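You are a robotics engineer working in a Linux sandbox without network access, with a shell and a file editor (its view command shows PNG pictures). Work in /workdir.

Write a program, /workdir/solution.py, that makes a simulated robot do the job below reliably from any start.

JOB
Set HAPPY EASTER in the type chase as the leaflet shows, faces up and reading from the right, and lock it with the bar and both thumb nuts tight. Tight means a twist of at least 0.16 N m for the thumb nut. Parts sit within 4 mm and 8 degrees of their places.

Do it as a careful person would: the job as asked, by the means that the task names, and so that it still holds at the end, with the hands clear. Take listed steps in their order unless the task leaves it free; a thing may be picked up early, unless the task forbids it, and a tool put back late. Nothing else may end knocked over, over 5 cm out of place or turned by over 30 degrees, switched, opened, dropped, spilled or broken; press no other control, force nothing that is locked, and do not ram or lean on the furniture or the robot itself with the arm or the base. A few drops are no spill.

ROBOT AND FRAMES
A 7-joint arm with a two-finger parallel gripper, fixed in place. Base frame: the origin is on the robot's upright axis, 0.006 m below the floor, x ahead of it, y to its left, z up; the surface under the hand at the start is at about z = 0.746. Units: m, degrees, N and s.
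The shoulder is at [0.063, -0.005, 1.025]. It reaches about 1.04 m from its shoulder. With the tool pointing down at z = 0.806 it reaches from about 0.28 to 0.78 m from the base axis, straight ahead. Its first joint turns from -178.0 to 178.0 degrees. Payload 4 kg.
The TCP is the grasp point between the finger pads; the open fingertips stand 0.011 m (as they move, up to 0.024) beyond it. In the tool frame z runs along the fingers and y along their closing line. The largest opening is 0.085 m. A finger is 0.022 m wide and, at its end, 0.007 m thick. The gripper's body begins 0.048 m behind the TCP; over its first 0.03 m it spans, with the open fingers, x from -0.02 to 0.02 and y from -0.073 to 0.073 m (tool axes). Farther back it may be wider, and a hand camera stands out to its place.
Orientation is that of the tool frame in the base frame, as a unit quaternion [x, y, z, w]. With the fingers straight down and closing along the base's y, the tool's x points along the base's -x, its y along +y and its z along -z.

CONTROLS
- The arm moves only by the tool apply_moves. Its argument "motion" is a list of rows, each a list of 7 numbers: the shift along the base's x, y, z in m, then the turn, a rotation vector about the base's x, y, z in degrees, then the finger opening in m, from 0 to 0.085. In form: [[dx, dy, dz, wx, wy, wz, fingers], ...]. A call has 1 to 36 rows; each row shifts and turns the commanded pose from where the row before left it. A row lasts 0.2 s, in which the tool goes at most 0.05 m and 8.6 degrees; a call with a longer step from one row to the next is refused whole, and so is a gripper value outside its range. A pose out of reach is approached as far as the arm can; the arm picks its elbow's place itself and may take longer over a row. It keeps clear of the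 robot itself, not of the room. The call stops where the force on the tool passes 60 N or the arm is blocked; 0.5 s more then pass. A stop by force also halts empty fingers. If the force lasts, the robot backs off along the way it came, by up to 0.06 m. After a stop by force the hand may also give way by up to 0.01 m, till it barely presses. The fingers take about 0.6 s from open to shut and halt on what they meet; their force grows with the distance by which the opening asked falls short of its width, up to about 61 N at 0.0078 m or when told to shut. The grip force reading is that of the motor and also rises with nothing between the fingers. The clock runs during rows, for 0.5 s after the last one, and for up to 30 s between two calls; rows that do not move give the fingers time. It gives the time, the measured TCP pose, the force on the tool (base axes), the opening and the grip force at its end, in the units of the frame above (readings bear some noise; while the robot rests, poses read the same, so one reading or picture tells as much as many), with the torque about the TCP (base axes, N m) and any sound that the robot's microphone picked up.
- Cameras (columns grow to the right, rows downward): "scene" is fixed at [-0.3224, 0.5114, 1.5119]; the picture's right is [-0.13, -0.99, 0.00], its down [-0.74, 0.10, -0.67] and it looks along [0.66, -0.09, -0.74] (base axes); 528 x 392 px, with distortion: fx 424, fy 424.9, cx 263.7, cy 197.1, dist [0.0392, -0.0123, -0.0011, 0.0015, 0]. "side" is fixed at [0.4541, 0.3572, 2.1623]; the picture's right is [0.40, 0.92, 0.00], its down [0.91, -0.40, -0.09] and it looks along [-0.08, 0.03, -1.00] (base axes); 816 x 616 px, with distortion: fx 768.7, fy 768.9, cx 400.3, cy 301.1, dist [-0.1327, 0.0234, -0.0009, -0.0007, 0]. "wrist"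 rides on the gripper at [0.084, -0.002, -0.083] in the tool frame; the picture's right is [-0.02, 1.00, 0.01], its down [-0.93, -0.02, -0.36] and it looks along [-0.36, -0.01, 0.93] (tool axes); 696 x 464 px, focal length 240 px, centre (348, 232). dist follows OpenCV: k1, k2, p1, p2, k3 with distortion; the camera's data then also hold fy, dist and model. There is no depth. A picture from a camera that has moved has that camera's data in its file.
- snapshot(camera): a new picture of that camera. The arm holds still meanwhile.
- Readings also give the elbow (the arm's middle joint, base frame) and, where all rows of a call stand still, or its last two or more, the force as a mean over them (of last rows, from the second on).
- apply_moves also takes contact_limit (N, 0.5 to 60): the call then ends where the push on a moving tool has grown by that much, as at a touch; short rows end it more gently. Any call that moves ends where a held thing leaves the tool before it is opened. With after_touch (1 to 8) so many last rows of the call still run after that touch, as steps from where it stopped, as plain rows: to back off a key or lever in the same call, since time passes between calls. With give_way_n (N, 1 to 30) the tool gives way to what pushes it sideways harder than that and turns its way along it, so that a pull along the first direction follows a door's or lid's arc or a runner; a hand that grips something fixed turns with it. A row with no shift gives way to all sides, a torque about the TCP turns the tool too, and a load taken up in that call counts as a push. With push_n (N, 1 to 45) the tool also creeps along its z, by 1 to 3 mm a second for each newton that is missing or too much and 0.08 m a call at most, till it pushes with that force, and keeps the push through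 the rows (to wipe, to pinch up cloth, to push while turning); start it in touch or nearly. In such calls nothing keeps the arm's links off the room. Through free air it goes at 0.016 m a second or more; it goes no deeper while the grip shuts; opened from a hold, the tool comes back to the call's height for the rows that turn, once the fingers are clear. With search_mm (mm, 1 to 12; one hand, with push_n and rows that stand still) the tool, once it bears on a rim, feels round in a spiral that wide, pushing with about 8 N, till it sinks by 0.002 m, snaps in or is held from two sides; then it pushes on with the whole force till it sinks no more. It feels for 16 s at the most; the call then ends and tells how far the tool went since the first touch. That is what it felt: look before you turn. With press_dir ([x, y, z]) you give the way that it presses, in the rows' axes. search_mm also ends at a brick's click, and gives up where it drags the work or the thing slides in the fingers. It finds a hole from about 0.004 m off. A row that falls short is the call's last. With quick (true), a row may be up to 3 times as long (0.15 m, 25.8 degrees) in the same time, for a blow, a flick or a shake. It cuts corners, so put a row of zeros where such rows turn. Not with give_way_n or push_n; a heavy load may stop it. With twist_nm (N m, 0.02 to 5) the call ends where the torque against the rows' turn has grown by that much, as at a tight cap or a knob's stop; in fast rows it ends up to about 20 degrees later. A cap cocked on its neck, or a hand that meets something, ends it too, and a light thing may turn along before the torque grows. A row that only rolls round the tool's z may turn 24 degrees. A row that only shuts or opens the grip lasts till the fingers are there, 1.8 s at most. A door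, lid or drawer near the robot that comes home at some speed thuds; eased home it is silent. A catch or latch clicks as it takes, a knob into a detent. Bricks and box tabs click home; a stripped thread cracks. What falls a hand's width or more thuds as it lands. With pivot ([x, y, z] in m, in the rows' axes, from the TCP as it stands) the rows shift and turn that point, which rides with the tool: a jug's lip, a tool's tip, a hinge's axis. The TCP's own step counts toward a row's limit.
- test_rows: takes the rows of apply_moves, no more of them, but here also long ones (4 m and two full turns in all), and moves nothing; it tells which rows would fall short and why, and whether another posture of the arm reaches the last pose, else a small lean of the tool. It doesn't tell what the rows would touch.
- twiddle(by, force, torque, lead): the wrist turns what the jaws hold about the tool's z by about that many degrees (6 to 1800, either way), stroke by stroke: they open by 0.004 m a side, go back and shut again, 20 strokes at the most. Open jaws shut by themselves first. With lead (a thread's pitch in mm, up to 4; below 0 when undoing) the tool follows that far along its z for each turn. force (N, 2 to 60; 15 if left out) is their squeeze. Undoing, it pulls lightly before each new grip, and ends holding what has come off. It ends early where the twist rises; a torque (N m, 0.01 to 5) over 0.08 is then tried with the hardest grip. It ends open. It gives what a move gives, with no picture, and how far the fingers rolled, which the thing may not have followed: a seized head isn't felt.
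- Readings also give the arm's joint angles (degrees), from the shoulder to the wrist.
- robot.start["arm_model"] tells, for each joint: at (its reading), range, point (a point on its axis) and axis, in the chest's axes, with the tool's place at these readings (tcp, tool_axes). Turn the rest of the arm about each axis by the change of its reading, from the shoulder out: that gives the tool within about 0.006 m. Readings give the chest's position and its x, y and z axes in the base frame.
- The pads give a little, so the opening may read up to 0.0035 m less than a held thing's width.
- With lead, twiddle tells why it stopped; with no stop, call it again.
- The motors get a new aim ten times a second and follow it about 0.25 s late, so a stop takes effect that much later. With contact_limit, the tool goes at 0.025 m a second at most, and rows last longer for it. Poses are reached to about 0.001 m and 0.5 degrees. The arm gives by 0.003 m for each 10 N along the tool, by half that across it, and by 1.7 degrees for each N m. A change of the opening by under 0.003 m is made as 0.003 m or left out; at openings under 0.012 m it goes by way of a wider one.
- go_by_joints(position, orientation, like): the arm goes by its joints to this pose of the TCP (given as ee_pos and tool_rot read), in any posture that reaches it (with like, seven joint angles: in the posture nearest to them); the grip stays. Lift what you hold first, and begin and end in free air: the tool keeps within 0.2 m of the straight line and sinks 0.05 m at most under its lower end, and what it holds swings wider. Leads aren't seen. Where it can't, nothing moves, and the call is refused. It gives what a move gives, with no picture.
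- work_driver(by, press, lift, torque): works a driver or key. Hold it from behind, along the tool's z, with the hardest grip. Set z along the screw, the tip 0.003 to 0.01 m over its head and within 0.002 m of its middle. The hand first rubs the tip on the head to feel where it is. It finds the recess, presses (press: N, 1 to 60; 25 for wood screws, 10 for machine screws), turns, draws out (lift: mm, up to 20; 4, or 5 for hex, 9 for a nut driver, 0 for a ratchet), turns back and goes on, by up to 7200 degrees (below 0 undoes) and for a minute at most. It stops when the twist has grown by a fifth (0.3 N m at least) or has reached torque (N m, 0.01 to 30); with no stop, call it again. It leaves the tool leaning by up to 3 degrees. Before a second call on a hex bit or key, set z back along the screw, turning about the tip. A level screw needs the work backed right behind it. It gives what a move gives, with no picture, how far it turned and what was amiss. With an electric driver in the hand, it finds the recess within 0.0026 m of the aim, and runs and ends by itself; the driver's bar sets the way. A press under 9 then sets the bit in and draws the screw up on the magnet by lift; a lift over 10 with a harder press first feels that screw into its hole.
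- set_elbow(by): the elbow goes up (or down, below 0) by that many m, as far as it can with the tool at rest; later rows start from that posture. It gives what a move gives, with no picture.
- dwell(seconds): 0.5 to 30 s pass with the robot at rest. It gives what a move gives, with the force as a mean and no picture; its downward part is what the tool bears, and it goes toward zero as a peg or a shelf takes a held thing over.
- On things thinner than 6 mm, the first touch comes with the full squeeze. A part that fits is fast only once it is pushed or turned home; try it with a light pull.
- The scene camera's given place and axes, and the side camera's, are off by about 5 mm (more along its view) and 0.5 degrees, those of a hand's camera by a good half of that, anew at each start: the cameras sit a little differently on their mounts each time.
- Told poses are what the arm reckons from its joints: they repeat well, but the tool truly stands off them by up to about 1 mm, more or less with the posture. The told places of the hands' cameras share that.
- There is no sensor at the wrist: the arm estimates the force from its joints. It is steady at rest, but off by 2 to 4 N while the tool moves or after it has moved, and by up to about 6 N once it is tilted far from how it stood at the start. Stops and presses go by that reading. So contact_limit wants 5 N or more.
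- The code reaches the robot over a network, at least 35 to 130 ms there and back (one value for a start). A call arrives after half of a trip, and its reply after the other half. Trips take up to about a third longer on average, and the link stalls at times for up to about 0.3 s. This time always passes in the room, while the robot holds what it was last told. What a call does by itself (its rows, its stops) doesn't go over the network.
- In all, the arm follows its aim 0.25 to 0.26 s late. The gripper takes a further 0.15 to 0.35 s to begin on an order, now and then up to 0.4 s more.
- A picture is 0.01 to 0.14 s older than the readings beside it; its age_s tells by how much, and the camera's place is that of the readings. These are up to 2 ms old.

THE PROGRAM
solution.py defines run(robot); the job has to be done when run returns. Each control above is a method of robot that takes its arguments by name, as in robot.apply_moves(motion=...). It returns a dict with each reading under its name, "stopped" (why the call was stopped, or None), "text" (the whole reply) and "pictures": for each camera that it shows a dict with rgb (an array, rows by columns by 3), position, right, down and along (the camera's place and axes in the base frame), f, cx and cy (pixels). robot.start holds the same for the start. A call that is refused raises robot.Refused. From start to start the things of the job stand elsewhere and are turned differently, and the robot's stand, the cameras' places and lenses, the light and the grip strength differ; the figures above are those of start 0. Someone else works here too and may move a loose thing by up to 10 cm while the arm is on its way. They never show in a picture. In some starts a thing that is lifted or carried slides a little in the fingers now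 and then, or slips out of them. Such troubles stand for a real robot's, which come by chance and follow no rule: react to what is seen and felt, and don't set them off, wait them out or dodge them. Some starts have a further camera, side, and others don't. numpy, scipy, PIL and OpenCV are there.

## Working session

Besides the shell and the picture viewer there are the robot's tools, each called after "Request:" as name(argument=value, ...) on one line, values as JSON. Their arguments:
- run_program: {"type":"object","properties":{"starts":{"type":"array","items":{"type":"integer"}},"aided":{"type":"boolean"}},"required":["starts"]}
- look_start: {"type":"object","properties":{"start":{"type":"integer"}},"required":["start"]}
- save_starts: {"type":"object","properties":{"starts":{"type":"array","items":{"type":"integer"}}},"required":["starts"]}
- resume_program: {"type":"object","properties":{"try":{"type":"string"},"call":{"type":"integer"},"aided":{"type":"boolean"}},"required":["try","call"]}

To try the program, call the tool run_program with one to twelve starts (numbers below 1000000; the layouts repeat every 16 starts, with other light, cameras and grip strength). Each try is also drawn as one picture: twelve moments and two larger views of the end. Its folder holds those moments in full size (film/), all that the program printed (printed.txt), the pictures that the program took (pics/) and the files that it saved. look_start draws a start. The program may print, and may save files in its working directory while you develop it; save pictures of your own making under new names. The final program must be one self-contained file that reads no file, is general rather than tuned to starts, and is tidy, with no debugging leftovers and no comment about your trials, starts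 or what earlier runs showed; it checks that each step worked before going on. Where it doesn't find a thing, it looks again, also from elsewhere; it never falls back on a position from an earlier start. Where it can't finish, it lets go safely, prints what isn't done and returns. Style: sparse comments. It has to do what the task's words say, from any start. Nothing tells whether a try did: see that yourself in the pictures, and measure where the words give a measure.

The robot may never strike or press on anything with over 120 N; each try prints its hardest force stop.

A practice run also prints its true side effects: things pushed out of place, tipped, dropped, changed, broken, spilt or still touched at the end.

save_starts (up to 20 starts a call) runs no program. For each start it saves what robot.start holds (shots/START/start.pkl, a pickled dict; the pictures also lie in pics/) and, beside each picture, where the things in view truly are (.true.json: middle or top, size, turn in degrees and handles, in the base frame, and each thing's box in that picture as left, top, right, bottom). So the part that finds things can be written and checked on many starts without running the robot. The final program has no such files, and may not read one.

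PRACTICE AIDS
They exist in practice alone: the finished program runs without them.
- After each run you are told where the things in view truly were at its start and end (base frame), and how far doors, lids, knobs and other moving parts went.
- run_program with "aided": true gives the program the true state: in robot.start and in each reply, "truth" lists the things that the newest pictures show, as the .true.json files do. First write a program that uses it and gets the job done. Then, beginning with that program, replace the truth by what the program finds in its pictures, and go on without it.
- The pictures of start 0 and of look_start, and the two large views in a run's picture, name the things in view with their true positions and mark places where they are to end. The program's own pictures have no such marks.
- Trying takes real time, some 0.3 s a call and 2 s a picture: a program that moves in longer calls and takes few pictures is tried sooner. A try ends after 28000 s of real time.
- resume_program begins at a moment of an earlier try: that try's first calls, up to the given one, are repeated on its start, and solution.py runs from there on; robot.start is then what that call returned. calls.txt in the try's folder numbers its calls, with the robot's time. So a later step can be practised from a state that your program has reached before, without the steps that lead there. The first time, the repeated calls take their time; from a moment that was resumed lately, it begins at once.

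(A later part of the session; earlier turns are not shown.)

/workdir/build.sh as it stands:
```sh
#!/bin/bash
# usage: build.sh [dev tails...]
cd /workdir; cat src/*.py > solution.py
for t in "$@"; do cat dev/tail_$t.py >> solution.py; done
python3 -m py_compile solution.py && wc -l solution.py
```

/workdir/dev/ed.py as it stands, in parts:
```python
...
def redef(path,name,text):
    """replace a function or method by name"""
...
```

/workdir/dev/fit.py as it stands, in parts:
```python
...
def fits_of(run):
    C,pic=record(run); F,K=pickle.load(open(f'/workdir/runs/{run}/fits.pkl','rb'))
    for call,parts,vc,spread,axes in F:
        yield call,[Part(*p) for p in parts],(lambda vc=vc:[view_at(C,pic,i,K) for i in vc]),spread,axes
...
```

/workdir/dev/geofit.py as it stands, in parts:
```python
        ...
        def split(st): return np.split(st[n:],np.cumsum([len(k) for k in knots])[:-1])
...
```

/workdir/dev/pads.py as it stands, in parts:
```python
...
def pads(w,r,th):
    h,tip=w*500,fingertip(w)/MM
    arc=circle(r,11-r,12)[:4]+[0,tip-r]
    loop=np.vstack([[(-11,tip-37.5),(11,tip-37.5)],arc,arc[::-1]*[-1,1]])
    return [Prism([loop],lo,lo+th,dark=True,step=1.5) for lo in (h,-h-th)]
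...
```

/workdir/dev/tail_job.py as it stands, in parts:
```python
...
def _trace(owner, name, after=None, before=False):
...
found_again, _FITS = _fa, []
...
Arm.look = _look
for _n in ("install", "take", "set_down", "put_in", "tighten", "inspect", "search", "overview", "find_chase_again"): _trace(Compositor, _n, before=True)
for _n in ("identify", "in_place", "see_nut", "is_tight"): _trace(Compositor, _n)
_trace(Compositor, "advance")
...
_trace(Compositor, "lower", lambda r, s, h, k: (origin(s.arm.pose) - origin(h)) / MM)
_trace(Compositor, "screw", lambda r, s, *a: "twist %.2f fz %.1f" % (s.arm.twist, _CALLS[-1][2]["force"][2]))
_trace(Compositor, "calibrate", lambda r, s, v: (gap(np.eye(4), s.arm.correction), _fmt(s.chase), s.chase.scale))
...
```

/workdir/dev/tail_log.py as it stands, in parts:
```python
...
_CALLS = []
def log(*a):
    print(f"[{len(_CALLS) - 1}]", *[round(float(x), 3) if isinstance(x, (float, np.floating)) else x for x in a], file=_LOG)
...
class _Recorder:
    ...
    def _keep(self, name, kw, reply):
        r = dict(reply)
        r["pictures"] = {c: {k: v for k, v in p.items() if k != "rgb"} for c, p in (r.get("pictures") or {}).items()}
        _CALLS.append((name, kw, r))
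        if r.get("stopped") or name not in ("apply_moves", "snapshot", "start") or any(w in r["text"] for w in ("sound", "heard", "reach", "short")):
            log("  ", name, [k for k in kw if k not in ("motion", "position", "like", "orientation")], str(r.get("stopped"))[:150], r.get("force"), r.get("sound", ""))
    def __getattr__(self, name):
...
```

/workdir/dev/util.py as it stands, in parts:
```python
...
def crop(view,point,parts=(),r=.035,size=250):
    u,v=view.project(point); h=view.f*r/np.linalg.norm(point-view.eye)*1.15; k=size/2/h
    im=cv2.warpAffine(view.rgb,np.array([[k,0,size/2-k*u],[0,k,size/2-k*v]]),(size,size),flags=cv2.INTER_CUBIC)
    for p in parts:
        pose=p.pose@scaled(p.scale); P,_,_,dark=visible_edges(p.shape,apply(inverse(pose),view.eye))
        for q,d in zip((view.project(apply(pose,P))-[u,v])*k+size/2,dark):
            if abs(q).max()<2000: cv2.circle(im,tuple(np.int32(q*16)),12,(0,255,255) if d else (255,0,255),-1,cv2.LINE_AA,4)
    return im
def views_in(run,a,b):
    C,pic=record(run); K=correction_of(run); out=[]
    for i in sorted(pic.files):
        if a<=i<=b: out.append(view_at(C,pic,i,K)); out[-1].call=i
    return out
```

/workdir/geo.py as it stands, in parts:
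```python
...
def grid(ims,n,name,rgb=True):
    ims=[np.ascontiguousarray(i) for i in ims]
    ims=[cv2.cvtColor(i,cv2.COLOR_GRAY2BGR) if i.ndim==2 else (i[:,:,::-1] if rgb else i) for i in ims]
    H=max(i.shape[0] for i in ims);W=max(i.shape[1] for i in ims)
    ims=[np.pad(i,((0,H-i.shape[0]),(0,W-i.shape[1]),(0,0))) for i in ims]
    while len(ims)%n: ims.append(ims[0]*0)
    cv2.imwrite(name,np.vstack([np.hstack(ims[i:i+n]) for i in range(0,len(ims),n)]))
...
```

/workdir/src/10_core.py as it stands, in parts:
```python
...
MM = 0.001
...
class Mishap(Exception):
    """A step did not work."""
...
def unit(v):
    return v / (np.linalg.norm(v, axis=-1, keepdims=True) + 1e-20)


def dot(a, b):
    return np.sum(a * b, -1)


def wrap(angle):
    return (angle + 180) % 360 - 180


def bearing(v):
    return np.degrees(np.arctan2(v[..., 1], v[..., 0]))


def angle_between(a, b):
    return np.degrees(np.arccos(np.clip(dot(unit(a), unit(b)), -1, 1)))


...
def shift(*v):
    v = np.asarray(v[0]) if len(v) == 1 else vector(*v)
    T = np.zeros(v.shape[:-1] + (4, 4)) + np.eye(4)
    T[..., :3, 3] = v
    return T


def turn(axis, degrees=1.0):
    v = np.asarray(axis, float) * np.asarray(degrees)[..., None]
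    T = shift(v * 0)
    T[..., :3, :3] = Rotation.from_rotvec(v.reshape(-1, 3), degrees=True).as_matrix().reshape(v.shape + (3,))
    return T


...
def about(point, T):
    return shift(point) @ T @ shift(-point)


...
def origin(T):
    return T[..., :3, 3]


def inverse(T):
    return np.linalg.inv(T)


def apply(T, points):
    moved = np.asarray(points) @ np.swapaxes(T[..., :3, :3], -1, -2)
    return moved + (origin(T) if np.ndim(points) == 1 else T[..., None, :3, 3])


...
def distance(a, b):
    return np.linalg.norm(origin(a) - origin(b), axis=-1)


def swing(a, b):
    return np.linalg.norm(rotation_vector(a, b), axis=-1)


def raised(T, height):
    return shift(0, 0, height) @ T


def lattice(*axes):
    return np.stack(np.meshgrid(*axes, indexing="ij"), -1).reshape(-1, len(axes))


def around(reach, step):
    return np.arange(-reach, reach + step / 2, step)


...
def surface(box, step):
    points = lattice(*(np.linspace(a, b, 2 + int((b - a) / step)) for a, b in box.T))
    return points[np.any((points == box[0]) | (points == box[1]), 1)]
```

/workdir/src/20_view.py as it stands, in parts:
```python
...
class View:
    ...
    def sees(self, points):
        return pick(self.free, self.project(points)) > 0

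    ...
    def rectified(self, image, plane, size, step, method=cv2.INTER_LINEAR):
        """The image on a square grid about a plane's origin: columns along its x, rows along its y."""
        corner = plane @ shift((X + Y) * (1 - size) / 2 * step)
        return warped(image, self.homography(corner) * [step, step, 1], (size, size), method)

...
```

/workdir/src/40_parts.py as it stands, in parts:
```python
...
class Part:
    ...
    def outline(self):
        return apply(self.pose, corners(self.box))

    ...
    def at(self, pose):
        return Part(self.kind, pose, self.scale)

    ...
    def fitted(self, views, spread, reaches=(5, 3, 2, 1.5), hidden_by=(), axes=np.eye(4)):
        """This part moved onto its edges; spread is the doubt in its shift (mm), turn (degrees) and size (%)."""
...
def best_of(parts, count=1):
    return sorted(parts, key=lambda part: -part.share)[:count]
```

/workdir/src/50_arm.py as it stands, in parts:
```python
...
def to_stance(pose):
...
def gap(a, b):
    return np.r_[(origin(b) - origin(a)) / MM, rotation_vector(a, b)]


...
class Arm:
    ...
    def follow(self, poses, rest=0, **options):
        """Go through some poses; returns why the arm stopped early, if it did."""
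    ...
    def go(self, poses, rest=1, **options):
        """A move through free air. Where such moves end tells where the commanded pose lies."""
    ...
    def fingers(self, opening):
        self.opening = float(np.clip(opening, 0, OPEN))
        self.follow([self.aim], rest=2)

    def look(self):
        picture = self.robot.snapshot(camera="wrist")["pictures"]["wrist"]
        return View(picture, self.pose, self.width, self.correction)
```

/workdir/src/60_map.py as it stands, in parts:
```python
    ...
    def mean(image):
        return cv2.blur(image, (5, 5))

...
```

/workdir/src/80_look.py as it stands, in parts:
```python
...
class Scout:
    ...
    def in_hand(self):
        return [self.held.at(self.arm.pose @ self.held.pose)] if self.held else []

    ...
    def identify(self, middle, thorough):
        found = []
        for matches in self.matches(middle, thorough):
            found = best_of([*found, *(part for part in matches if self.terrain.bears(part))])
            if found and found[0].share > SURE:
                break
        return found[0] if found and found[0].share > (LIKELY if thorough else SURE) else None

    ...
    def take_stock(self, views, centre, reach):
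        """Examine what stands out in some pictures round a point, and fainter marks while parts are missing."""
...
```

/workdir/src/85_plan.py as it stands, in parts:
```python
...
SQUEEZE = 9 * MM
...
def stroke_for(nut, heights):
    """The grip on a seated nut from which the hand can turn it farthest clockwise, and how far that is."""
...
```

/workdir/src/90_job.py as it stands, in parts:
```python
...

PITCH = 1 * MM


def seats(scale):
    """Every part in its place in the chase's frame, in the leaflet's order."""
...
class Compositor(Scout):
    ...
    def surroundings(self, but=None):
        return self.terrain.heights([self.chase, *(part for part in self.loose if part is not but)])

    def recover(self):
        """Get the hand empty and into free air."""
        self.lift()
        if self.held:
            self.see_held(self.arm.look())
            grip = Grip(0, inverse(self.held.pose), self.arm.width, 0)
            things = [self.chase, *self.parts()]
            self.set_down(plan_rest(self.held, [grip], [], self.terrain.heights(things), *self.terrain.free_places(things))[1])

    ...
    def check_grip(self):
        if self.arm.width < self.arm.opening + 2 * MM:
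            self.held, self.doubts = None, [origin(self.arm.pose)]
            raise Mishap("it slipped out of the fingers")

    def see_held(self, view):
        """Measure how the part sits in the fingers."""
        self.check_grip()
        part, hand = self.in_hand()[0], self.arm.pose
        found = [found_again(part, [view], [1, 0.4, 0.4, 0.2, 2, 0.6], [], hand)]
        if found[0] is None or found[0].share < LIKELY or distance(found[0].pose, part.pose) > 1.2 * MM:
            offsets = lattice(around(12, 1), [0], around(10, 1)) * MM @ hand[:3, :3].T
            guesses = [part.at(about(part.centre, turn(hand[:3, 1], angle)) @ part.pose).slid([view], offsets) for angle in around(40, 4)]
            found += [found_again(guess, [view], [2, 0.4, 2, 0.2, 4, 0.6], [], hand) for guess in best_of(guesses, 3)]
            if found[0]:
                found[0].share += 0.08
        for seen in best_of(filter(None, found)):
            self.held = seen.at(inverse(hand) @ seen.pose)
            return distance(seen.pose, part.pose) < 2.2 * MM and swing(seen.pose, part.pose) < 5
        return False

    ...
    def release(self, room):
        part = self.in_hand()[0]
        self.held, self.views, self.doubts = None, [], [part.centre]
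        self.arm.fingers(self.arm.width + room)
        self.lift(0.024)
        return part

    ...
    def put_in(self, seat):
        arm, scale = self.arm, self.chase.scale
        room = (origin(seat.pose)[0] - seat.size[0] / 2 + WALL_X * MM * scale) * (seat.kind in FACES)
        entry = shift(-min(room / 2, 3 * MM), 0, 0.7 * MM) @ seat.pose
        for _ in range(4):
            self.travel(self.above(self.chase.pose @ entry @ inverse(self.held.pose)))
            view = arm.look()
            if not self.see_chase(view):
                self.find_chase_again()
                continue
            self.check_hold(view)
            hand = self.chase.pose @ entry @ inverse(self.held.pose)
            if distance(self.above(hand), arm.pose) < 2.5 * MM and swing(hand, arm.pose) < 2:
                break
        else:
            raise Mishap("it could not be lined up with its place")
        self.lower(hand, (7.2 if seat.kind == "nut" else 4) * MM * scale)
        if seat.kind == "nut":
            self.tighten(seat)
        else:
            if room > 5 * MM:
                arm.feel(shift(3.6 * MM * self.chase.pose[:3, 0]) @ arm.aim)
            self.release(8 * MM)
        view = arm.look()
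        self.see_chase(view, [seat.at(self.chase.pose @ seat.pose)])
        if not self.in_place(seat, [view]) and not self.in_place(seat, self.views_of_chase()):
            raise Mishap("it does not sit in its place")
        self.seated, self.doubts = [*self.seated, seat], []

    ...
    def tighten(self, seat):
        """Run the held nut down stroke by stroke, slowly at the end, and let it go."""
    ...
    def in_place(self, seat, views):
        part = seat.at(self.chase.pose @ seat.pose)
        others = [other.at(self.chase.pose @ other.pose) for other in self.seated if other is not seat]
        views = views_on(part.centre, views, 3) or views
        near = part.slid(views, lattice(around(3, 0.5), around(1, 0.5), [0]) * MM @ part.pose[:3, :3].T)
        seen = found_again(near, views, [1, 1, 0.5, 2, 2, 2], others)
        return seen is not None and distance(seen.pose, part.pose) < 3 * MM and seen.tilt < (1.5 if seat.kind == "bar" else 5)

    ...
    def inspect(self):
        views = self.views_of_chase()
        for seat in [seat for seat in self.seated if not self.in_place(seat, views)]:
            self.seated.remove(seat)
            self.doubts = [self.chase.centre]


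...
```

```bash
cd /workdir && python3 - <<'E'
from dev.ed import *
open('src/70_find.py','a').write('''

def seen_in_hand(part, view):
    """Where a held part is now: about where it was, unless it has clearly slid between the pads."""
    sight, closing = unit(part.centre - view.eye), view.hand[:3, 1]
    across = unit(np.cross(closing, sight))
    offsets = lattice(around(12, 0.5), around(6, 3)) * MM @ [across, sight]
    guesses = [part.at(about(part.centre, turn(closing, angle)) @ part.pose).slid([view], offsets) for angle in around(40, 4)]
    still, *others = (guess.fitted([view], [1, 0.4, 0.4, 0.2, 2, 0.6], (4, 3, 2, 1.5), axes=view.hand)
                      for guess in [part, *best_of(guesses, 4)])
    slid = best_of(others)[0]
    change = abs(dot(slid.centre - still.centre, across)) / MM + swing(slid.pose, still.pose) / 6 + distance(slid.pose, still.pose) / (8 * MM)
    return slid if change > 1.7 and slid.share > still.share + 0.1 else still
''')
E
cat > dev/t10.py <<'E'
from dev.fit import *
rng=np.random.default_rng(0)
for run in sys.argv[1:]:
    seen=set(); N=[]; S=[]; t0=time.time()
    for call,parts,views,spread,axes in fits_of(run):
        if np.allclose(axes,np.eye(4)) or call in seen: continue
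        seen.add(call); v=views()[0]; p=parts[0]
        s=seen_in_hand(p,v); N.append((call,distance(s.pose,p.pose)/MM,swing(s.pose,p.pose),s.share))
        for k in range(2):
            a=rng.uniform(-1.6,1.6); d=rng.uniform(2,7); th=rng.uniform(-12,12)*k
            q=p.at(shift(-axes[:3,:3]@[np.sin(a),0,np.cos(a)]*d*MM)@about(p.centre,turn(axes[:3,1],th))@p.pose)
            s=seen_in_hand(q,v); e=gap(inverse(axes)@p.pose,inverse(axes)@s.pose)
            S.append((distance(s.pose,q.pose)>1.8*MM or swing(s.pose,q.pose)>4 or s.share<.33,abs(e[0]),abs(e[2]),abs(e[4])))
    N=np.array(N); S=np.array(S); D=S[:,0]>0
    print(run,len(N),'false',N[(N[:,1]>1.8)|(N[:,2]>4)|(N[:,3]<.33)],'min share',N[:,3].min(),'t',(time.time()-t0)/len(N)/3)
    print(' detected',D.mean(),'err50/95',np.percentile(S[D,1:],[50,95],axis=0).ravel().round(1),'undetected',S[~D,1:].round(1).tolist())
E
python3 -m dev.t10 018_start18 018_start21
```

```text
018_start18 42 false [] min share 0.5921052631578947 t 0.09469808283306304
 detected 0.8571428571428571 err50/95 [0.9 1.6 1.1 3.7 5.4 3.1] undetected [[0.3, 0.7, 0.1], [1.7, 3.3, 0.8], [1.3, 4.4, 2.8], [1.2, 2.3, 0.4], [1.0, 2.8, 1.2], [4.7, 4.0, 1.5], [2.3, 5.4, 1.1], [3.1, 3.9, 1.5], [2.5, 6.1, 1.7], [3.4, 6.0, 0.9], [1.3, 2.3, 0.2], [0.8, 0.6, 0.1]]
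018_start21 57 false [] min share 0.43661971830985913 t 0.09645100086056001
 detected 0.8245614035087719 err50/95 [1.1 1.6 1.2 3.9 4.  8.8] undetected [[1.6, 3.7, 0.7], [0.9, 3.1, 2.9], [3.8, 3.3, 1.9], [1.1, 8.3, 11.3], [3.1, 3.9, 0.6], [1.3, 0.7, 2.2], [1.2, 3.0, 0.0], [3.4, 3.6, 0.1], [3.1, 4.3, 0.5], [2.5, 4.4, 0.2], [3.1, 4.6, 1.8], [1.6, 2.0, 0.7], [0.7, 1.0, 0.5], [0.9, 1.6, 0.1], [2.4, 4.4, 0.4], [1.5, 2.6, 0.5], [2.3, 4.7, 4.4], [1.5, 0.8, 0.1], [2.1, 4.0, 0.1], [1.0, 2.8, 4.6]]
```

```bash
cd /workdir && grep -c "def seen_in_hand" src/70_find.py && python3 - <<'E'
from dev.ed import *
redef('90','see_held','''
    def see_held(self, view):
        """Measure how the part sits in the fingers; returns whether that is as before."""
        self.check_grip()
        part = self.in_hand()[0]
        seen = seen_in_hand(part, view)
        self.held = seen.at(inverse(self.arm.pose) @ seen.pose)
        return seen.share > 0.3 and distance(seen.pose, part.pose) < 1.8 * MM and swing(seen.pose, part.pose) < 4
''')
for n in ('see_nut','screw','press','is_tight','tighten'): redef('90',n,'')
sub('90','''PITCH = 1 * MM


''','', "            self.tighten(seat)\n","""            try:
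                Tightening(self, seat).run()
            finally:
                self.release(SQUEEZE)
""",
'''[seat for seat in self.seated if not self.in_place(seat, views)]''','''[seat for seat in self.seated if seat.kind != "bar" and not self.in_place(seat, views)]''',
'''        return seen is not None and distance(seen.pose, part.pose) < 3 * MM and seen.tilt < (1.5 if seat.kind == "bar" else 5)''',
'''        return (seen is not None and distance(seen.pose, part.pose) < 2.8 * MM and swing(seen.pose, part.pose) < 5.5
                and abs(seen.outline() - part.outline())[:, 2].max() < 2.5 * MM)''')
open('src/88_nut.py','w').write('''

# ---------------------------------------------------------------- the nuts

PITCH = 1 * MM
TIGHT = 0.26  # N m: well over what is asked, as single readings are rough


class Tightening:
    """Runs a held nut down its stud, stroke by stroke, pressing on it so that the chase stays put."""

    def __init__(self, job, seat):
        self.job, self.arm, self.seat = job, job.arm, seat
        self.grip, self.sweep = stroke_for(self.nut(), job.surroundings())
        self.left, self.total, self.dragged, self.depth = self.sweep, 0, 0, 3 * MM
        self.height = self.look()

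    def nut(self):
        return self.seat.at(self.job.chase.pose @ self.seat.pose)

    def about_stud(self, angles):
        return about(origin(self.nut().pose), turn(Z, -angles))

    def look(self):
        """Follow the chase, which may turn along; returns how high the nut stands over the bar."""
        view, chase = self.arm.look(), self.job.chase
        offsets = lattice(around(1, 1), around(1, 1), [0]) * MM
        guesses = [Part("forme", pose, chase.scale).slid([view], offsets) for pose in self.about_stud(np.arange(40)) @ chase.pose]
        seen = best_of(guess.fitted([view], [1, 1, 0, 0, 0, 0.7], (4, 3, 2, 1.5), [self.nut()])
                       for guess in [guesses[0], *best_of(guesses, 2)])[0]
        if seen.share > 0.45:
            self.dragged += wrap(bearing(chase.pose[:3, 0]) - bearing(seen.pose[:3, 0]))
            self.job.chase = chase.at(seen.pose)
        nut = self.nut().slid([view], np.outer(np.arange(-1, 12, 0.5) * MM, Z)).fitted([view], [0.1, 0.1, 2, 0, 0, 0], (3, 2, 1.5))
        return origin(nut.pose)[2] - origin(self.nut().pose)[2]

    def press(self, depth):
        self.arm.follow([raised(self.arm.aim, -depth)])

    def regrip(self):
        arm = self.arm
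        arm.fingers(self.grip.width + SQUEEZE)
        hand = raised(self.nut().pose, max(self.height, 0)) @ self.grip.pose
        back = to_stance(hand)[3] - arm.stance[3]
        arm.go(self.about_stud(np.linspace(back, 0, 2 + int(abs(back) / 8))) @ hand)
        self.height, self.left = self.look(), self.sweep
        arm.fingers(self.grip.width - SQUEEZE)
        if not arm.grips():
            raise Mishap("the fingers lost it")
        self.press(self.depth)

    def screw(self, angle, step, **options):
        """Turn clockwise by up to an angle, following the thread; returns whether the hand was stopped."""
        if self.total > 11 * 360:
            raise Mishap("it does not get tight")
        if self.left < step:
            self.regrip()
        arm, angles = self.arm, np.arange(step, min(angle, self.left) + 0.01, step)
        start = arm.stance[3]
        stopped = arm.follow(raised(self.about_stud(angles) @ arm.aim, -PITCH * angles / 360), rest=1, **options)
        done = max(start - arm.stance[3], step) if stopped else angles[-1]
        self.left, self.total, self.height = self.left - done, self.total + done, self.height - PITCH * done / 360
        if stopped:
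            self.press(self.depth)
        return bool(stopped)

    def is_tight(self, idle):
        """Turn on in small steps while the nut resists, till it resists enough or takes even the hard-pressed chase along."""
        twists = []
        while len(twists) < 6 or np.mean(twists[-6:]) > 0.07 or self.dragged > 1.5:
            for _ in range(2):
                self.screw(2, 2)
                twists.append(self.arm.twist - idle)
            self.look()
            if sum(twists[-8:]) > 8 * TIGHT or sum(twists[-30:]) > 30 * 0.2:
                return True
            if self.dragged > 3:
                if self.depth > 7 * MM:
                    return True
                self.press(3 * MM)
                self.depth, self.dragged = self.depth + 3 * MM, 0
            self.dragged *= 0.8
        return False

    def run(self):
        idle = [0.0, 0.0]
        self.press(self.depth)
        while True:
            free = (self.height - 1.1 * MM) / PITCH * 360
            stopped = self.screw(free, 6, twist_nm=0.35) if free > 24 else self.screw(24, 4, twist_nm=0.28)
            self.look()
            if self.dragged > 2 or self.height < 2 * MM and (stopped or self.arm.twist - np.median(idle) > 0.17):
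                if self.is_tight(np.clip(np.median(idle), -0.02, 0.06)):
                    break
            else:
                idle.append(self.arm.twist)
                self.dragged = 0
        if self.look() > 2 * MM:
            raise Mishap("it jams on the stud")
''')
sub('50','''    def look(self):''','''    def grips(self):
        return self.width > self.opening + 2 * MM

    def look(self):''')
sub('90','if self.arm.width < self.arm.opening + 2 * MM:','if not self.arm.grips():')
sub('dev/tail_job.py','"put_in", "tighten", ','"put_in", ','("identify", "in_place", "see_nut", "is_tight")','("identify", "in_place")',
'''_trace(Compositor, "screw", lambda r, s, *a: "twist %.2f fz %.1f" % (s.arm.twist, _CALLS[-1][2]["force"][2]))''',
'''_TW = []
def _screw(self, angle, step, f=Tightening.screw, **k):
    t = self.total; r = f(self, angle, step, **k)
    _TW.append("%d" % (self.arm.twist * 100) if step == 2 else "%d%s:%d(h%.1f)" % (self.total - t, "S" * r, self.arm.twist * 100, self.height / MM))
    if abs(self.dragged) > 1: _TW.append("D%.1f" % self.dragged)
    return r
def _trun(self, f=Tightening.run):
    try: f(self)
    finally: log("  NUT total", int(self.total), "sweep", self.sweep, "depth", self.depth / MM, " ".join(_TW)); _TW.clear()
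Tightening.screw, Tightening.run = _screw, _trun
def _sih(part, view, f=seen_in_hand):
    s = f(part, view)
    log("    held", part.kind, "s%.2f" % s.share, np.round(gap(inverse(view.hand) @ part.pose, inverse(view.hand) @ s.pose), 1), "w%.1f" % (view.opening / MM))
    if _LOG: _FITS.append((len(_CALLS) - 1, [(part.kind, part.pose, part.scale)], [view.call], [1, 0.4, 0.4, 0.2, 2, 0.6], view.hand))
    return s
seen_in_hand = _sih''')
sub('dev/tail_log.py','str(r.get("stopped"))[:150]','str(r.get("stopped")).split(";")[0].replace("the force on the tool changed by as much as was asked", "touch").replace("stopped in ", "")[:150]')
E
./build.sh log job
cat > dev/sum.sh <<'E'
#!/bin/bash
# summary of the logs of a run number
for d in /workdir/runs/$1_start${2:-*}; do echo "== $(basename $d) $(tail -1 $d/log.txt) takes $(grep -c '\] take ' $d/log.txt)"; python3 -m dev.judge $d
grep -E '!!| NO |apply_moves|in_place.*False|identify.*None|NUT|Trace|Error|\] search|take_stock.*\(\{.[a-zA-Z]' $d/log.txt | grep -v -E 'twist_nm' | sed -E 's/ yaw 0.0 tilt 0.0\) s0.00/)/; s/apply_moves //; s/  +/ /g' | awk '{print substr($0,1,/NUT/?330:150)}' | head -${3:-25}; done
E
chmod +x dev/sum.sh; ls runs/018_start18 runs/018_start18/film | head -40
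```

```text
1
1894 solution.py
runs/018_start18:
calls.pkl
calls.txt
film
film.png
fits.pkl
log.txt
pics
printed.txt
solution.py

runs/018_start18/film:
00_0s.png
01_38s.png
02_94s.png
03_136s.png
04_207s.png
05_287s.png
06_445s.png
07_616s.png
08_808s.png
09_952s.png
10_1112s.png
11_1291s.png
```

```bash
cd /workdir && sed -i 's/; python3 -m dev.judge $d//' dev/sum.sh && cat > dev/judge.py <<'E'
"""python3 -m dev.judge NNN... : the chase as the last pictures show it"""
from dev.fit import *
ims=[]
for d in sorted(d for n in sys.argv[1:] for d in glob.glob(f'/workdir/runs/{n}_start*')):
    run=os.path.basename(d); F=list(fits_of(run))
    ch=[f for f in F if f[1][0].kind=='chase'][-1][1][0]
    V=views_in(run,F[-1][0]-12,F[-1][0])
    ch=Part('forme',ch.pose,ch.scale).fitted(V,[3,3,0,0,0,3],(8,6,4,3,2))
    v=max(V,key=lambda v:v.sees(apply(ch.pose,surface(ch.box,.01))).mean()-angle_between(v.eye-ch.centre,Z)/200-np.linalg.norm(v.eye-ch.centre))
    im=v.rectified(v.rgb,raised(ch.pose,.021),390,.00063*ch.scale,cv2.INTER_CUBIC)[::-1][110:280]
    im=np.uint8(np.clip(255*(im/255)**.75,0,255)); cv2.putText(im,run.split('start')[1],(3,14),0,.5,(255,255,0)); ims.append(im)
grid(ims,min(4,len(ims)),'v/a.jpg')
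E
```

```text
(no output)
```

Request:
run_program(starts=[96,103,104,105])

```text
start 96: the program ran to its end; ended at 719 s after 419 calls; force stops 0; side effects: none; picture: runs/019_start96/film.png
truly, at the start (base frame, m): type chase middle [0.435, 0.503, 0.76], turned -102.0 degrees; daisy ornament block middle [0.255, 0.823, 0.758], turned -58.0 degrees; letter h block middle [0.304, 0.679, 0.766], turned 99.0 degrees; letter a block middle [0.576, 0.123, 0.766], turned 1.0 degrees; letter p block middle [0.522, 0.217, 0.766], turned 17.0 degrees; letter p block middle [0.129, 0.695, 0.766], turned 30.0 degrees; letter y block middle [0.297, 0.563, 0.766], turned -39.0 degrees; daisy ornament block middle [0.652, 0.426, 0.758], turned -43.0 degrees; letter e block middle [0.341, 0.763, 0.758], turned 29.0 degrees; letter a block middle [0.697, 0.346, 0.758], turned -68.0 degrees; letter s block middle [0.022, 0.643, 0.758], turned 115.0 degrees; letter t block middle [0.419, 0.186, 0.758], turned -70.0 degrees; letter e block middle [0.214, 0.589, 0.766], turned 31.0 degrees; letter r block middle [0.456, 0.153, 0.758], turned 32.0 degrees; egg ornament block middle [0.359, 0.72, 0.758], turned 111.0 degrees; lock bar middle [0.605, 0.324, 0.76], turned 128.0 degrees
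truly, at the end (base frame, m): type chase middle [0.435, 0.503, 0.76], turned -102.0 degrees; daisy ornament block middle [0.472, 0.553, 0.763], turned -102.0 degrees; letter h block middle [0.451, 0.459, 0.763], turned -102.0 degrees; letter a block middle [0.456, 0.479, 0.763], turned -102.0 degrees; letter p block middle [0.459, 0.498, 0.763], turned -102.0 degrees; letter p block middle [0.463, 0.516, 0.763], turned -102.0 degrees; letter y block middle [0.467, 0.536, 0.763], turned -102.0 degrees; daisy ornament block middle [0.448, 0.441, 0.763], turned -102.0 degrees; letter e block middle [0.413, 0.525, 0.763], turned -102.0 degrees; letter a block middle [0.403, 0.47, 0.763], turned -102.0 degrees; letter s block middle [0.406, 0.489, 0.763], turned -102.0 degrees; letter t block middle [0.41, 0.507, 0.763], turned -102.0 degrees; letter e block middle [0.398, 0.452, 0.763], turned -102.0 degrees; letter r block middle [0.418, 0.543, 0.763], turned -102.0 degrees; egg ornament block middle [0.421, 0.562, 0.763], turned -102.0 degrees; lock bar middle [0.435, 0.502, 0.757], turned 78.0 degrees
Stopped: the chase is out of sight. Not in place: nut, nut.

start 103: the program ran to its end; ended at 1221 s after 620 calls; force stops 0; side effects: none; picture: runs/019_start103/film.png
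truly, at the start (base frame, m): type chase middle [0.608, 0.138, 0.743], turned -91.0 degrees; daisy ornament block middle [0.339, 0.324, 0.742], turned -111.0 degrees; letter h block middle [0.361, -0.121, 0.742], turned -27.0 degrees; letter a block middle [0.354, 0.265, 0.742], turned 143.0 degrees; letter p block middle [0.342, 0.369, 0.742], turned -162.0 degrees; letter p block middle [0.684, -0.026, 0.742], turned 99.0 degrees; letter y block middle [0.489, 0.519, 0.749], turned 171.0 degrees; daisy ornament block middle [0.544, 0.433, 0.749], turned 109.0 degrees; letter e block middle [0.457, -0.117, 0.749], turned 26.0 degrees; letter a block middle [0.533, -0.253, 0.749], turned -83.0 degrees; letter s block middle [0.401, 0.489, 0.749], turned -31.0 degrees; letter t block middle [0.406, -0.067, 0.749], turned 51.0 degrees; letter e block middle [0.315, 0.435, 0.742], turned 142.0 degrees; letter r block middle [0.672, -0.132, 0.742], turned -24.0 degrees; egg ornament block middle [0.581, 0.304, 0.749], turned -15.0 degrees; lock bar middle [0.604, -0.14, 0.744], turned 113.0 degrees
truly, at the end (base frame, m): type chase middle [0.608, 0.138, 0.743], turned -91.0 degrees; daisy ornament block middle [0.632, 0.191, 0.746], turned 89.0 degrees; letter h block middle [0.631, 0.1, 0.746], turned 89.0 degrees; letter a block middle [0.632, 0.12, 0.746], turned -91.0 degrees; letter p block middle [0.632, 0.155, 0.746], turned -91.0 degrees; letter p block middle [0.632, 0.138, 0.746], turned -91.0 degrees; letter y block middle [0.632, 0.173, 0.746], turned -91.0 degrees; daisy ornament block middle [0.631, 0.083, 0.746], turned -91.0 degrees; letter e block middle [0.584, 0.085, 0.746], turned -91.0 degrees; letter a block middle [0.585, 0.103, 0.746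], turned -91.0 degrees; letter s block middle [0.585, 0.12, 0.746], turned -91.0 degrees; letter t block middle [0.37, -0.048, 0.742], turned -128.0 degrees; letter e block middle [0.315, 0.435, 0.742], turned 142.0 degrees; letter r block middle [0.672, -0.132, 0.742], turned -24.0 degrees; egg ornament block middle [0.581, 0.304, 0.749], turned -15.0 degrees; lock bar middle [0.608, 0.138, 0.741], turned -91.0 degrees
Stopped: T: it slid in the fingers. Not in place: E, T, R, egg, nut, nut.

start 104: the program ran to its end; ended at 1071 s after 579 calls; force stops 0; side effects: none; picture: runs/019_start104/film.png
truly, at the start (base frame, m): type chase middle [0.567, 0.016, 0.762], turned 110.0 degrees; daisy ornament block middle [0.285, 0.354, 0.76], turned 149.0 degrees; letter h block middle [0.565, -0.234, 0.767], turned -78.0 degrees; letter a block middle [0.464, 0.306, 0.767], turned -6.0 degrees; letter p block middle [0.591, 0.358, 0.757], turned 77.0 degrees; letter p block middle [0.347, -0.383, 0.76], turned -22.0 degrees; letter y block middle [0.334, 0.148, 0.76], turned -76.0 degrees; daisy ornament block middle [0.571, -0.344, 0.767], turned 121.0 degrees; letter e block middle [0.506, 0.179, 0.767], turned 115.0 degrees; letter a block middle [0.564, -0.136, 0.76], turned 9.0 degrees; letter s block middle [0.288, 0.254, 0.76], turned 54.0 degrees; letter t block middle [0.508, -0.324, 0.767], turned 13.0 degrees; letter e block middle [0.446, 0.12, 0.76], turned -103.0 degrees; letter r block middle [0.51, -0.416, 0.76], turned -21.0 degrees; egg ornament block middle [0.311, 0.307, 0.76], turned -28.0 degrees; lock bar middle [0.642, -0.249, 0.754], turned 95.0 degrees
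truly, at the end (base frame, m): type chase middle [0.567, 0.016, 0.762], turned 110.0 degrees; daisy ornament block middle [0.563, -0.044, 0.765], turned 110.0 degrees; letter h block middle [0.532, 0.044, 0.765], turned 110.0 degrees; letter a block middle [0.578, 0.059, 0.765], turned 110.0 degrees; letter p block middle [0.545, 0.008, 0.765], turned 110.0 degrees; letter p block middle [0.55, -0.009, 0.765], turned 110.0 degrees; letter y block middle [0.557, -0.026, 0.765], turned 110.0 degrees; daisy ornament block middle [0.526, 0.06, 0.765], turned -70.0 degrees; letter e block middle [0.595, 0.009, 0.765], turned 109.0 degrees; letter a block middle [0.538, 0.025, 0.765], turned 110.0 degrees; letter s block middle [0.584, 0.042, 0.765], turned 110.0 degrees; letter t block middle [0.589, 0.025, 0.765], turned 110.0 degrees; letter e block middle [0.571, 0.076, 0.765], turned 110.0 degrees; letter r block middle [0.495, -0.105, 0.76], turned 0.0 degrees; egg ornament block middle [0.311, 0.307, 0.76], turned -28.0 degrees; lock bar middle [0.567, 0.017, 0.759], turned 110.0 degrees
Stopped: R: it could not be brought into a good grip. Not in place: R, egg, nut, nut.

start 105: the program ran to its end; ended at 1620 s after 911 calls; force stops 0; side effects: none; picture: runs/019_start105/film.png
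truly, at the start (base frame, m): type chase middle [0.386, 0.384, 0.754], turned 19.0 degrees; daisy ornament block middle [0.313, 0.672, 0.752], turned 67.0 degrees; letter h block middle [0.615, 0.159, 0.76], turned -170.0 degrees; letter a block middle [0.006, 0.559, 0.752], turned -25.0 degrees; letter p block middle [0.665, 0.172, 0.76], turned 116.0 degrees; letter p block middle [0.35, 0.126, 0.752], turned -175.0 degrees; letter y block middle [0.492, 0.181, 0.76], turned 19.0 degrees; daisy ornament block middle [0.262, 0.551, 0.76], turned 61.0 degrees; letter e block middle [0.192, 0.619, 0.76], turned 82.0 degrees; letter a block middle [0.381, 0.197, 0.752], turned 146.0 degrees; letter s block middle [0.265, 0.728, 0.752], turned 87.0 degrees; letter t block middle [0.686, 0.229, 0.75], turned 16.0 degrees; letter e block middle [0.178, 0.732, 0.752], turned 31.0 degrees; letter r block middle [0.147, 0.444, 0.76], turned -135.0 degrees; egg ornament block middle [0.046, 0.524, 0.752], turned 39.0 degrees; lock bar middle [0.52, 0.298, 0.751], turned 39.0 degrees
truly, at the end (base frame, m): type chase middle [0.387, 0.384, 0.754], turned 19.0 degrees; daisy ornament block middle [0.325, 0.39, 0.757], turned 19.0 degrees; letter h block middle [0.417, 0.421, 0.757], turned -161.0 degrees; letter a block middle [0.432, 0.373, 0.757], turned 19.0 degrees; letter p block middle [0.361, 0.402, 0.757], turned 19.0 degrees; letter p block middle [0.378, 0.408, 0.757], turned 19.0 degrees; letter y block middle [0.342, 0.395, 0.757], turned 19.0 degrees; daisy ornament block middle [0.434, 0.427, 0.757], turned 19.0 degrees; letter e block middle [0.45, 0.38, 0.757], turned 19.0 degrees; letter a block middle [0.397, 0.414, 0.757], turned 19.0 degrees; letter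 s block middle [0.414, 0.367, 0.757], turned 19.0 degrees; letter t block middle [0.396, 0.361, 0.757], turned 19.0 degrees; letter e block middle [0.379, 0.355, 0.757], turned 19.0 degrees; letter r block middle [0.362, 0.348, 0.757], turned 19.0 degrees; egg ornament block middle [0.343, 0.342, 0.757], turned 20.0 degrees; lock bar middle [0.386, 0.384, 0.751], turned 19.0 degrees
HAPPY EASTER is set and both nuts are tight.
```

```bash
cd /workdir && dev/sum.sh 019
```

```text
== 019_start103 [620] real 1032.81 cpu 265.456 takes 24
[119] take_stock [609 138 747] 0.8 -> None ({'T': 1}, ['N', 'block'])
[235] ['contact_limit'] row 12: touch [0.8, -0.5, -0.2] 
[236] ['push_n', 'search_mm', 'press_dir'] row 3: it sank and bears again, or is held from two sides [2.4, -0.4, 1.2] 
[284] !! take block(402.3 408.0 762.4 yaw -162.9 tilt 180.0) s0.64 grip(c11 w22 r14 lean158) the fingers did not close on it
[295] search [402 408 745] 0.22 t=488
[307] take_stock [402 408 745] 0.22 -> None ({'T': 1}, ['N', 'block'])
[427] [] row 20: the held thing left the tool [2.3, 0.5, -1.6] 
[427] !! set_down [ 24 497 760 -94 0 11] stopped in row 20: the held thing left the tool; the commanded pose is now the measured one
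[428] !! recover it slipped out of the fingers
[438] search [513 176 745] 0.22 t=846
[442] identify [502 -18 745] False -> None 
[442] take_stock [513 176 745] 0.22 -> None ({'T': 1}, ['N'])
[488] search [608 138 747] 0.9 t=899
[511] [] row 6: the held thing left the tool [2.4, -0.5, -1.6] 
[511] !! put_in T(1.5 -23.6 0.0) stopped in row 6: the held thing left the tool; the commanded pose is now the measured one
[512] !! recover it slipped out of the fingers
[522] search [460 -33 745] 0.22 t=971
[522] take_stock [460 -33 745] 0.22 -> None ({'T': 1}, ['N', 'block'])
[528] !! take block(515.3 200.4 752.6 yaw -60.0 tilt 180.0) s0.89 grip(c-11 w25 r14 lean142) it slid in the fingers
[578] !! take block(521.8 169.1 755.8 yaw -80.3 tilt 180.0) s0.78 grip(c-9 w22 r14 lean135) it slid in the fingers
[620] !! install T(1.5 -23.6 0.0) T: it slid in the fingers
== 019_start104 [579] real 830.793 cpu 117.803 takes 31
[123] fit bar NO s0.19 [-0.2 0.2 -0. 0.1 -0. -0.7]
[123] !! take bar(643.0 -248.6 748.0 yaw 95.2 tilt 4.4) s0.92 grip(c13 w23 r14 lean0) it is not where it was
[133] search [ 643 -249 762] 0.22 t=232
[142] ['contact_limit'] row 12: touch [-0.2, 0.0, 1.5] 
[143] ['push_n', 'search_mm', 'press_dir'] row 3: it sank and bears again, or is held from two sides [0.3, -0.1, 1.7] 
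[147] in_place bar(0.0 0.0 0.0) -> False 
[242] !! set_down [-15 397 775 -24 -34 15] it slid in the fingers
[579] !! install R(-33.8 -24.1 0.0) R: it could not be brought into a good grip
== 019_start105 [911] real 1699.65 cpu 200.765 takes 22
[103] identify [268 890 755] True -> None 
[129] identify [ 48 522 755] True -> None 
[139] take_stock [387 384 757] 0.8 -> None ({'egg': 1}, ['N', 'block'])
[148] ['contact_limit'] row 12: touch [0.1, 0.8, 1.4] 
[149] ['push_n', 'search_mm', 'press_dir'] row 3: it sank and bears again, or is held from two sides [-1.5, 1.2, 0.2] 
[153] in_place bar(0.0 0.0 0.0) -> False 
[185] ['contact_limit'] row 13: touch [-0.6, 0.7, -0.9] 
[186] ['push_n', 'search_mm', 'press_dir'] row 3: it sank and bears again, or is held from two sides [0.5, 1.0, -0.5] 
[276] [] row 10: the held thing left the tool [0.6, 0.0, -0.6] 
[276] !! put_in A(38.9 -25.4 0.0) stopped in row 10: the held thing left the tool; the commanded pose is now the measured one
[277] !! recover it slipped out of the fingers
[287] search [312 474 755] 0.22 t=511
[291] take_stock [312 474 755] 0.22 -> None ({'egg': 1}, ['N', 'block'])
[417] fit A NO s0.33 0.32 [ 0.7 0.8 -0. -0.3 0.1 0.4]
[417] !! take A(420.0 519.8 752.0 yaw -122.3 tilt 90.2) s0.64 grip(c19 w21 r14 lean52) it is not where it was
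[427] search [410 526 755] 0.22 t=785
[431] identify [296 640 755] False -> None 
[435] identify [390 722 755] False -> None 
[435] take_stock [410 526 755] 0.22 -> None ({'egg': 1}, ['N'])
[481] search [387 384 758] 0.9 t=847
[487] identify [924 284 755] True -> None 
[493] identify [270 890 755] True -> None 
[506] ['contact_limit'] row 9: touch [0.3, 1.6, 0.4] 
[507] ['push_n', 'search_mm', 'press_dir'] row 3: it sank and bears again, or is held from two sides [-0.3, 1.2, -0.7] 
[530] ['contact_limit'] row 7: touch [0.6, -0.1, 0.0] 
== 019_start96 [419] real 574.969 cpu 69.122 takes 21
[113] take_stock [434 503 764] 0.8 -> None ({'A': 1}, ['block', 'N', 'B'])
[122] ['contact_limit'] row 11: touch [1.1, -1.5, 2.8] 
[123] ['push_n', 'search_mm', 'press_dir'] row 3: it sank and bears again, or is held from two sides [1.8, 0.0, 1.2] 
[268] !! set_down [ 60 480 772 -60 3 -6] it slid in the fingers
[290] !! set_down [ 46 458 775 83 -4 -37] it slid in the fingers
[419] !! find_chase_again the chase is out of sight
```

```bash
cd /workdir && f() { awk -F'[][]' -v a=$2 -v b=$3 '$2>=a && $2<=b' runs/$1/log.txt | grep -v -E 'recover  ->|advance|fit chase' | sed -E 's/ yaw 0.0 tilt 0.0\) s0.00/)/; s/  +/ /g' | cut -c1-140; }; declare -f f > dev/f.sh; f 019_start103 60 119 | grep -E 'block|s0\.[0-7]'; f 019_start103 375 620
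```

```text
[63] calibrate -> True (array([ 0.96, -4.55, -0.41, -0.21, -0.44, -0.15]), 'chase(608.6 137.9 735.8 yaw -90.9 tilt 0.0) s0.00', np.float64(0
[107] identify [402 408 745] True -> block(402.3 408.0 762.4 yaw -162.9 tilt 180.0) s0.64 
[119] take_stock [609 138 747] 0.8 -> None ({'T': 1}, ['N', 'block'])
[376] fit block ok s0.98 [-0.2 0.3 -0. -0. -0. 0.2]
[380] held block s0.72 [-0.3 0. 0. -0. -0.7 0. ] w19.2
[380] set_down [ 17 482 758 -87 0 19] t=709
[382] held block s0.72 [-0.2 0. -0. -0. -0.1 0. ] w19.2
[397] identify [518 153 747] True -> block(518.9 151.5 756.4 yaw -159.5 tilt 180.0) s0.90 
[397] take block(518.9 151.5 756.4 yaw -159.5 tilt 180.0) s0.90 grip(c1 w19 r14 lean165) t=742
[399] fit block ok s0.99 [ 0.1 -0.4 -0. 0. 0. -0.4]
[403] held block s1.00 [ 0.1 0. 0.2 0. 1.1 -0. ] w19.2
[403] set_down [ 3 424 755 86 3 56] t=766
[405] held block s1.00 [ 0.5 0. 0. 0. -0.1 -0. ] w19.2
[420] identify [484 39 747] True -> block(484.3 35.9 755.1 yaw 178.6 tilt 180.0) s0.98 
[420] take block(484.3 35.9 755.1 yaw 178.6 tilt 180.0) s0.98 grip(c13 w19 r14 lean120) t=806
[422] fit block ok s1.00 [-0.2 0.1 -0. 0. -0. 0.3]
[426] held block s1.00 [ 0.3 0. 0.2 -0. -0.4 0. ] w19.2
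[426] set_down [ 24 497 760 -94 0 11] t=831
[427] apply_moves [] row 20: the held thing left the tool [2.3, 0.5, -1.6] 
[427] !! set_down [ 24 497 760 -94 0 11] stopped in row 20: the held thing left the tool; the commanded pose is now the measured one
[428] !! recover it slipped out of the fingers
[438] search [513 176 745] 0.22 t=846
[442] identify [502 -18 745] False -> None 
[442] take_stock [513 176 745] 0.22 -> None ({'T': 1}, ['N'])
[442] overview t=853
[444] go_by_joints [] None [2.0, 0.1, -0.2] 
[488] search [608 138 747] 0.9 t=899
[492] identify [406 -68 745] True -> T(406.1 -67.2 738.3 yaw 50.3 tilt 0.0) s0.90 
[504] identify [512 200 745] True -> block(515.3 200.4 752.6 yaw -60.0 tilt 180.0) s0.89 
[504] take_stock [608 138 747] 0.9 -> None ({}, ['N', 'block'])
[504] take T(406.1 -67.2 738.3 yaw 50.3 tilt 0.0) s0.90 grip(c4 w23 r14 lean0) t=935
[506] fit T ok s0.89 0.94 [ 0.1 -0.7 0. 0. 0. 0.3]
[510] held T s0.86 [-0.7 -0. -0. -0. -0. 0. ] w22.8
[510] put_in T(1.5 -23.6 0.0) t=958
[511] apply_moves [] row 6: the held thing left the tool [2.4, -0.5, -1.6] 
[511] !! put_in T(1.5 -23.6 0.0) stopped in row 6: the held thing left the tool; the commanded pose is now the measured one
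[512] !! recover it slipped out of the fingers
[522] search [460 -33 745] 0.22 t=971
[522] take_stock [460 -33 745] 0.22 -> None ({'T': 1}, ['N', 'block'])
[522] take block(515.3 200.4 752.6 yaw -60.0 tilt 180.0) s0.89 grip(c-11 w25 r14 lean142) t=971
[524] fit block ok s1.00 [-0.2 -0.2 0. 0. -0. 0.1]
[528] held block s0.80 [-3.7 0.2 4.9 0. 4.9 -0. ] w25.6
[528] !! take block(515.3 200.4 752.6 yaw -60.0 tilt 180.0) s0.89 grip(c-11 w25 r14 lean142) it slid in the fingers
[530] held block s0.77 [-0.8 0. -0.2 0. 0.4 -0. ] w25.6
[530] set_down [ 4 443 760 -24 -36 16] t=986
[532] held block s0.76 [-0.2 0. 0.1 0. -1.4 -0. ] w25.6
[548] identify [484 38 741] True -> block(490.2 35.8 749.8 yaw -110.0 tilt 180.0) s0.86 
[548] take block(490.2 35.8 749.8 yaw -110.0 tilt 180.0) s0.86 grip(c4 w22 r14 lean150) t=1024
[550] fit block ok s1.00 [-0.3 -0.7 -0. -0. 0. -0.1]
[554] held block s0.56 [ 1.1 -0. 0.2 0. -0.7 -0.1] w24.8
[554] set_down [ 18 487 766 -98 6 41] t=1051
[556] held block s0.72 [ 0.5 -0. 0.1 -0. -0.4 0.1] w24.8
[572] identify [521 169 746] True -> block(521.8 169.1 755.8 yaw -80.3 tilt 180.0) s0.78 
[572] take block(521.8 169.1 755.8 yaw -80.3 tilt 180.0) s0.78 grip(c-9 w22 r14 lean135) t=1093
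[574] fit block ok s1.00 [ 0. -0.4 -0. -0. -0. -0.1]
[578] held block s0.80 [-4. 0.7 4.6 -0. 12.5 0.1] w24.8
[578] !! take block(521.8 169.1 755.8 yaw -80.3 tilt 180.0) s0.78 grip(c-9 w22 r14 lean135) it slid in the fingers
[580] held block s0.95 [ -0.7 0.3 3.3 0. -15.5 0.1] w24.8
[580] set_down [ 23 486 763 -3 -32 2] t=1122
[582] held block s0.88 [ 0.2 0.2 0.1 0. -0.3 0. ] w24.8
[597] identify [482 183 742] True -> block(491.1 187.7 749.8 yaw -160.9 tilt 180.0) s0.88 
[597] take block(491.1 187.7 749.8 yaw -160.9 tilt 180.0) s0.88 grip(c-3 w22 r14 lean150) t=1162
[599] fit block ok s1.00 [ 0.3 -0.4 0.1 -0. 0. 0.4]
[603] held block s0.76 [-0.6 -0.1 -0.1 -0. -0.2 0. ] w24.8
[603] set_down [ 16 492 768 103 -9 40] t=1188
[605] held block s0.85 [ 0.8 0. 0. 0. -0.2 -0. ] w24.8
[620] identify [526 150 746] True -> block(527.6 149.2 755.9 yaw -60.2 tilt 180.0) s0.95 
[620] !! install T(1.5 -23.6 0.0) T: it slid in the fingers
[620] real 1032.81 cpu 265.456
```

```bash
cd /workdir && . dev/f.sh; f 019_start103 278 375 | grep -E 'identify|take '; python3 - <<'E'
from dev.util import *
r='019_start103'
ims=[]
for a,b,P in ((93,107,[.402,.408,.752]),(386,397,[.5189,.1515,.745]),(408,420,[.4843,.0359,.745])):
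    V=views_in(r,a,b)[-7:]; P=np.array(P)
    ims+=[np.uint8(255*(crop(v,P,r=.025,size=200)/255)**.7) for v in V]+[np.zeros((200,200,3),np.uint8)]*(7-len(V))
grid(ims,7,'v/a.jpg')
E
```

```text
[279] take block(402.3 408.0 762.4 yaw -162.9 tilt 180.0) s0.64 grip(c11 w22 r14 lean158) t=465
[284] !! take block(402.3 408.0 762.4 yaw -162.9 tilt 180.0) s0.64 grip(c11 w22 r14 lean158) the fingers did not close on it
[307] identify [402 408 745] True -> block(401.7 408.2 761.4 yaw -74.4 tilt 180.0) s0.75 
[307] take block(401.7 408.2 761.4 yaw -74.4 tilt 180.0) s0.75 grip(c8 w19 r14 lean158) t=507
[330] identify [510 215 747] True -> block(511.4 213.2 755.6 yaw -159.9 tilt 180.0) s0.94 
[330] take block(511.4 213.2 755.6 yaw -159.9 tilt 180.0) s0.94 grip(c19 w19 r14 lean120) t=566
[351] identify [491 134 744] True -> block(492.3 134.1 733.3 yaw 100.1 tilt 0.0) s0.88 
[351] take block(492.3 134.1 733.3 yaw 100.1 tilt 0.0) s0.88 grip(c1 w19 r14 lean0) t=629
[374] identify [503 208 744] True -> block(503.1 207.5 755.2 yaw -140.2 tilt 180.0) s0.81 
[374] take block(503.1 207.5 755.2 yaw -140.2 tilt 180.0) s0.81 grip(c11 w19 r14 lean128) t=684
```

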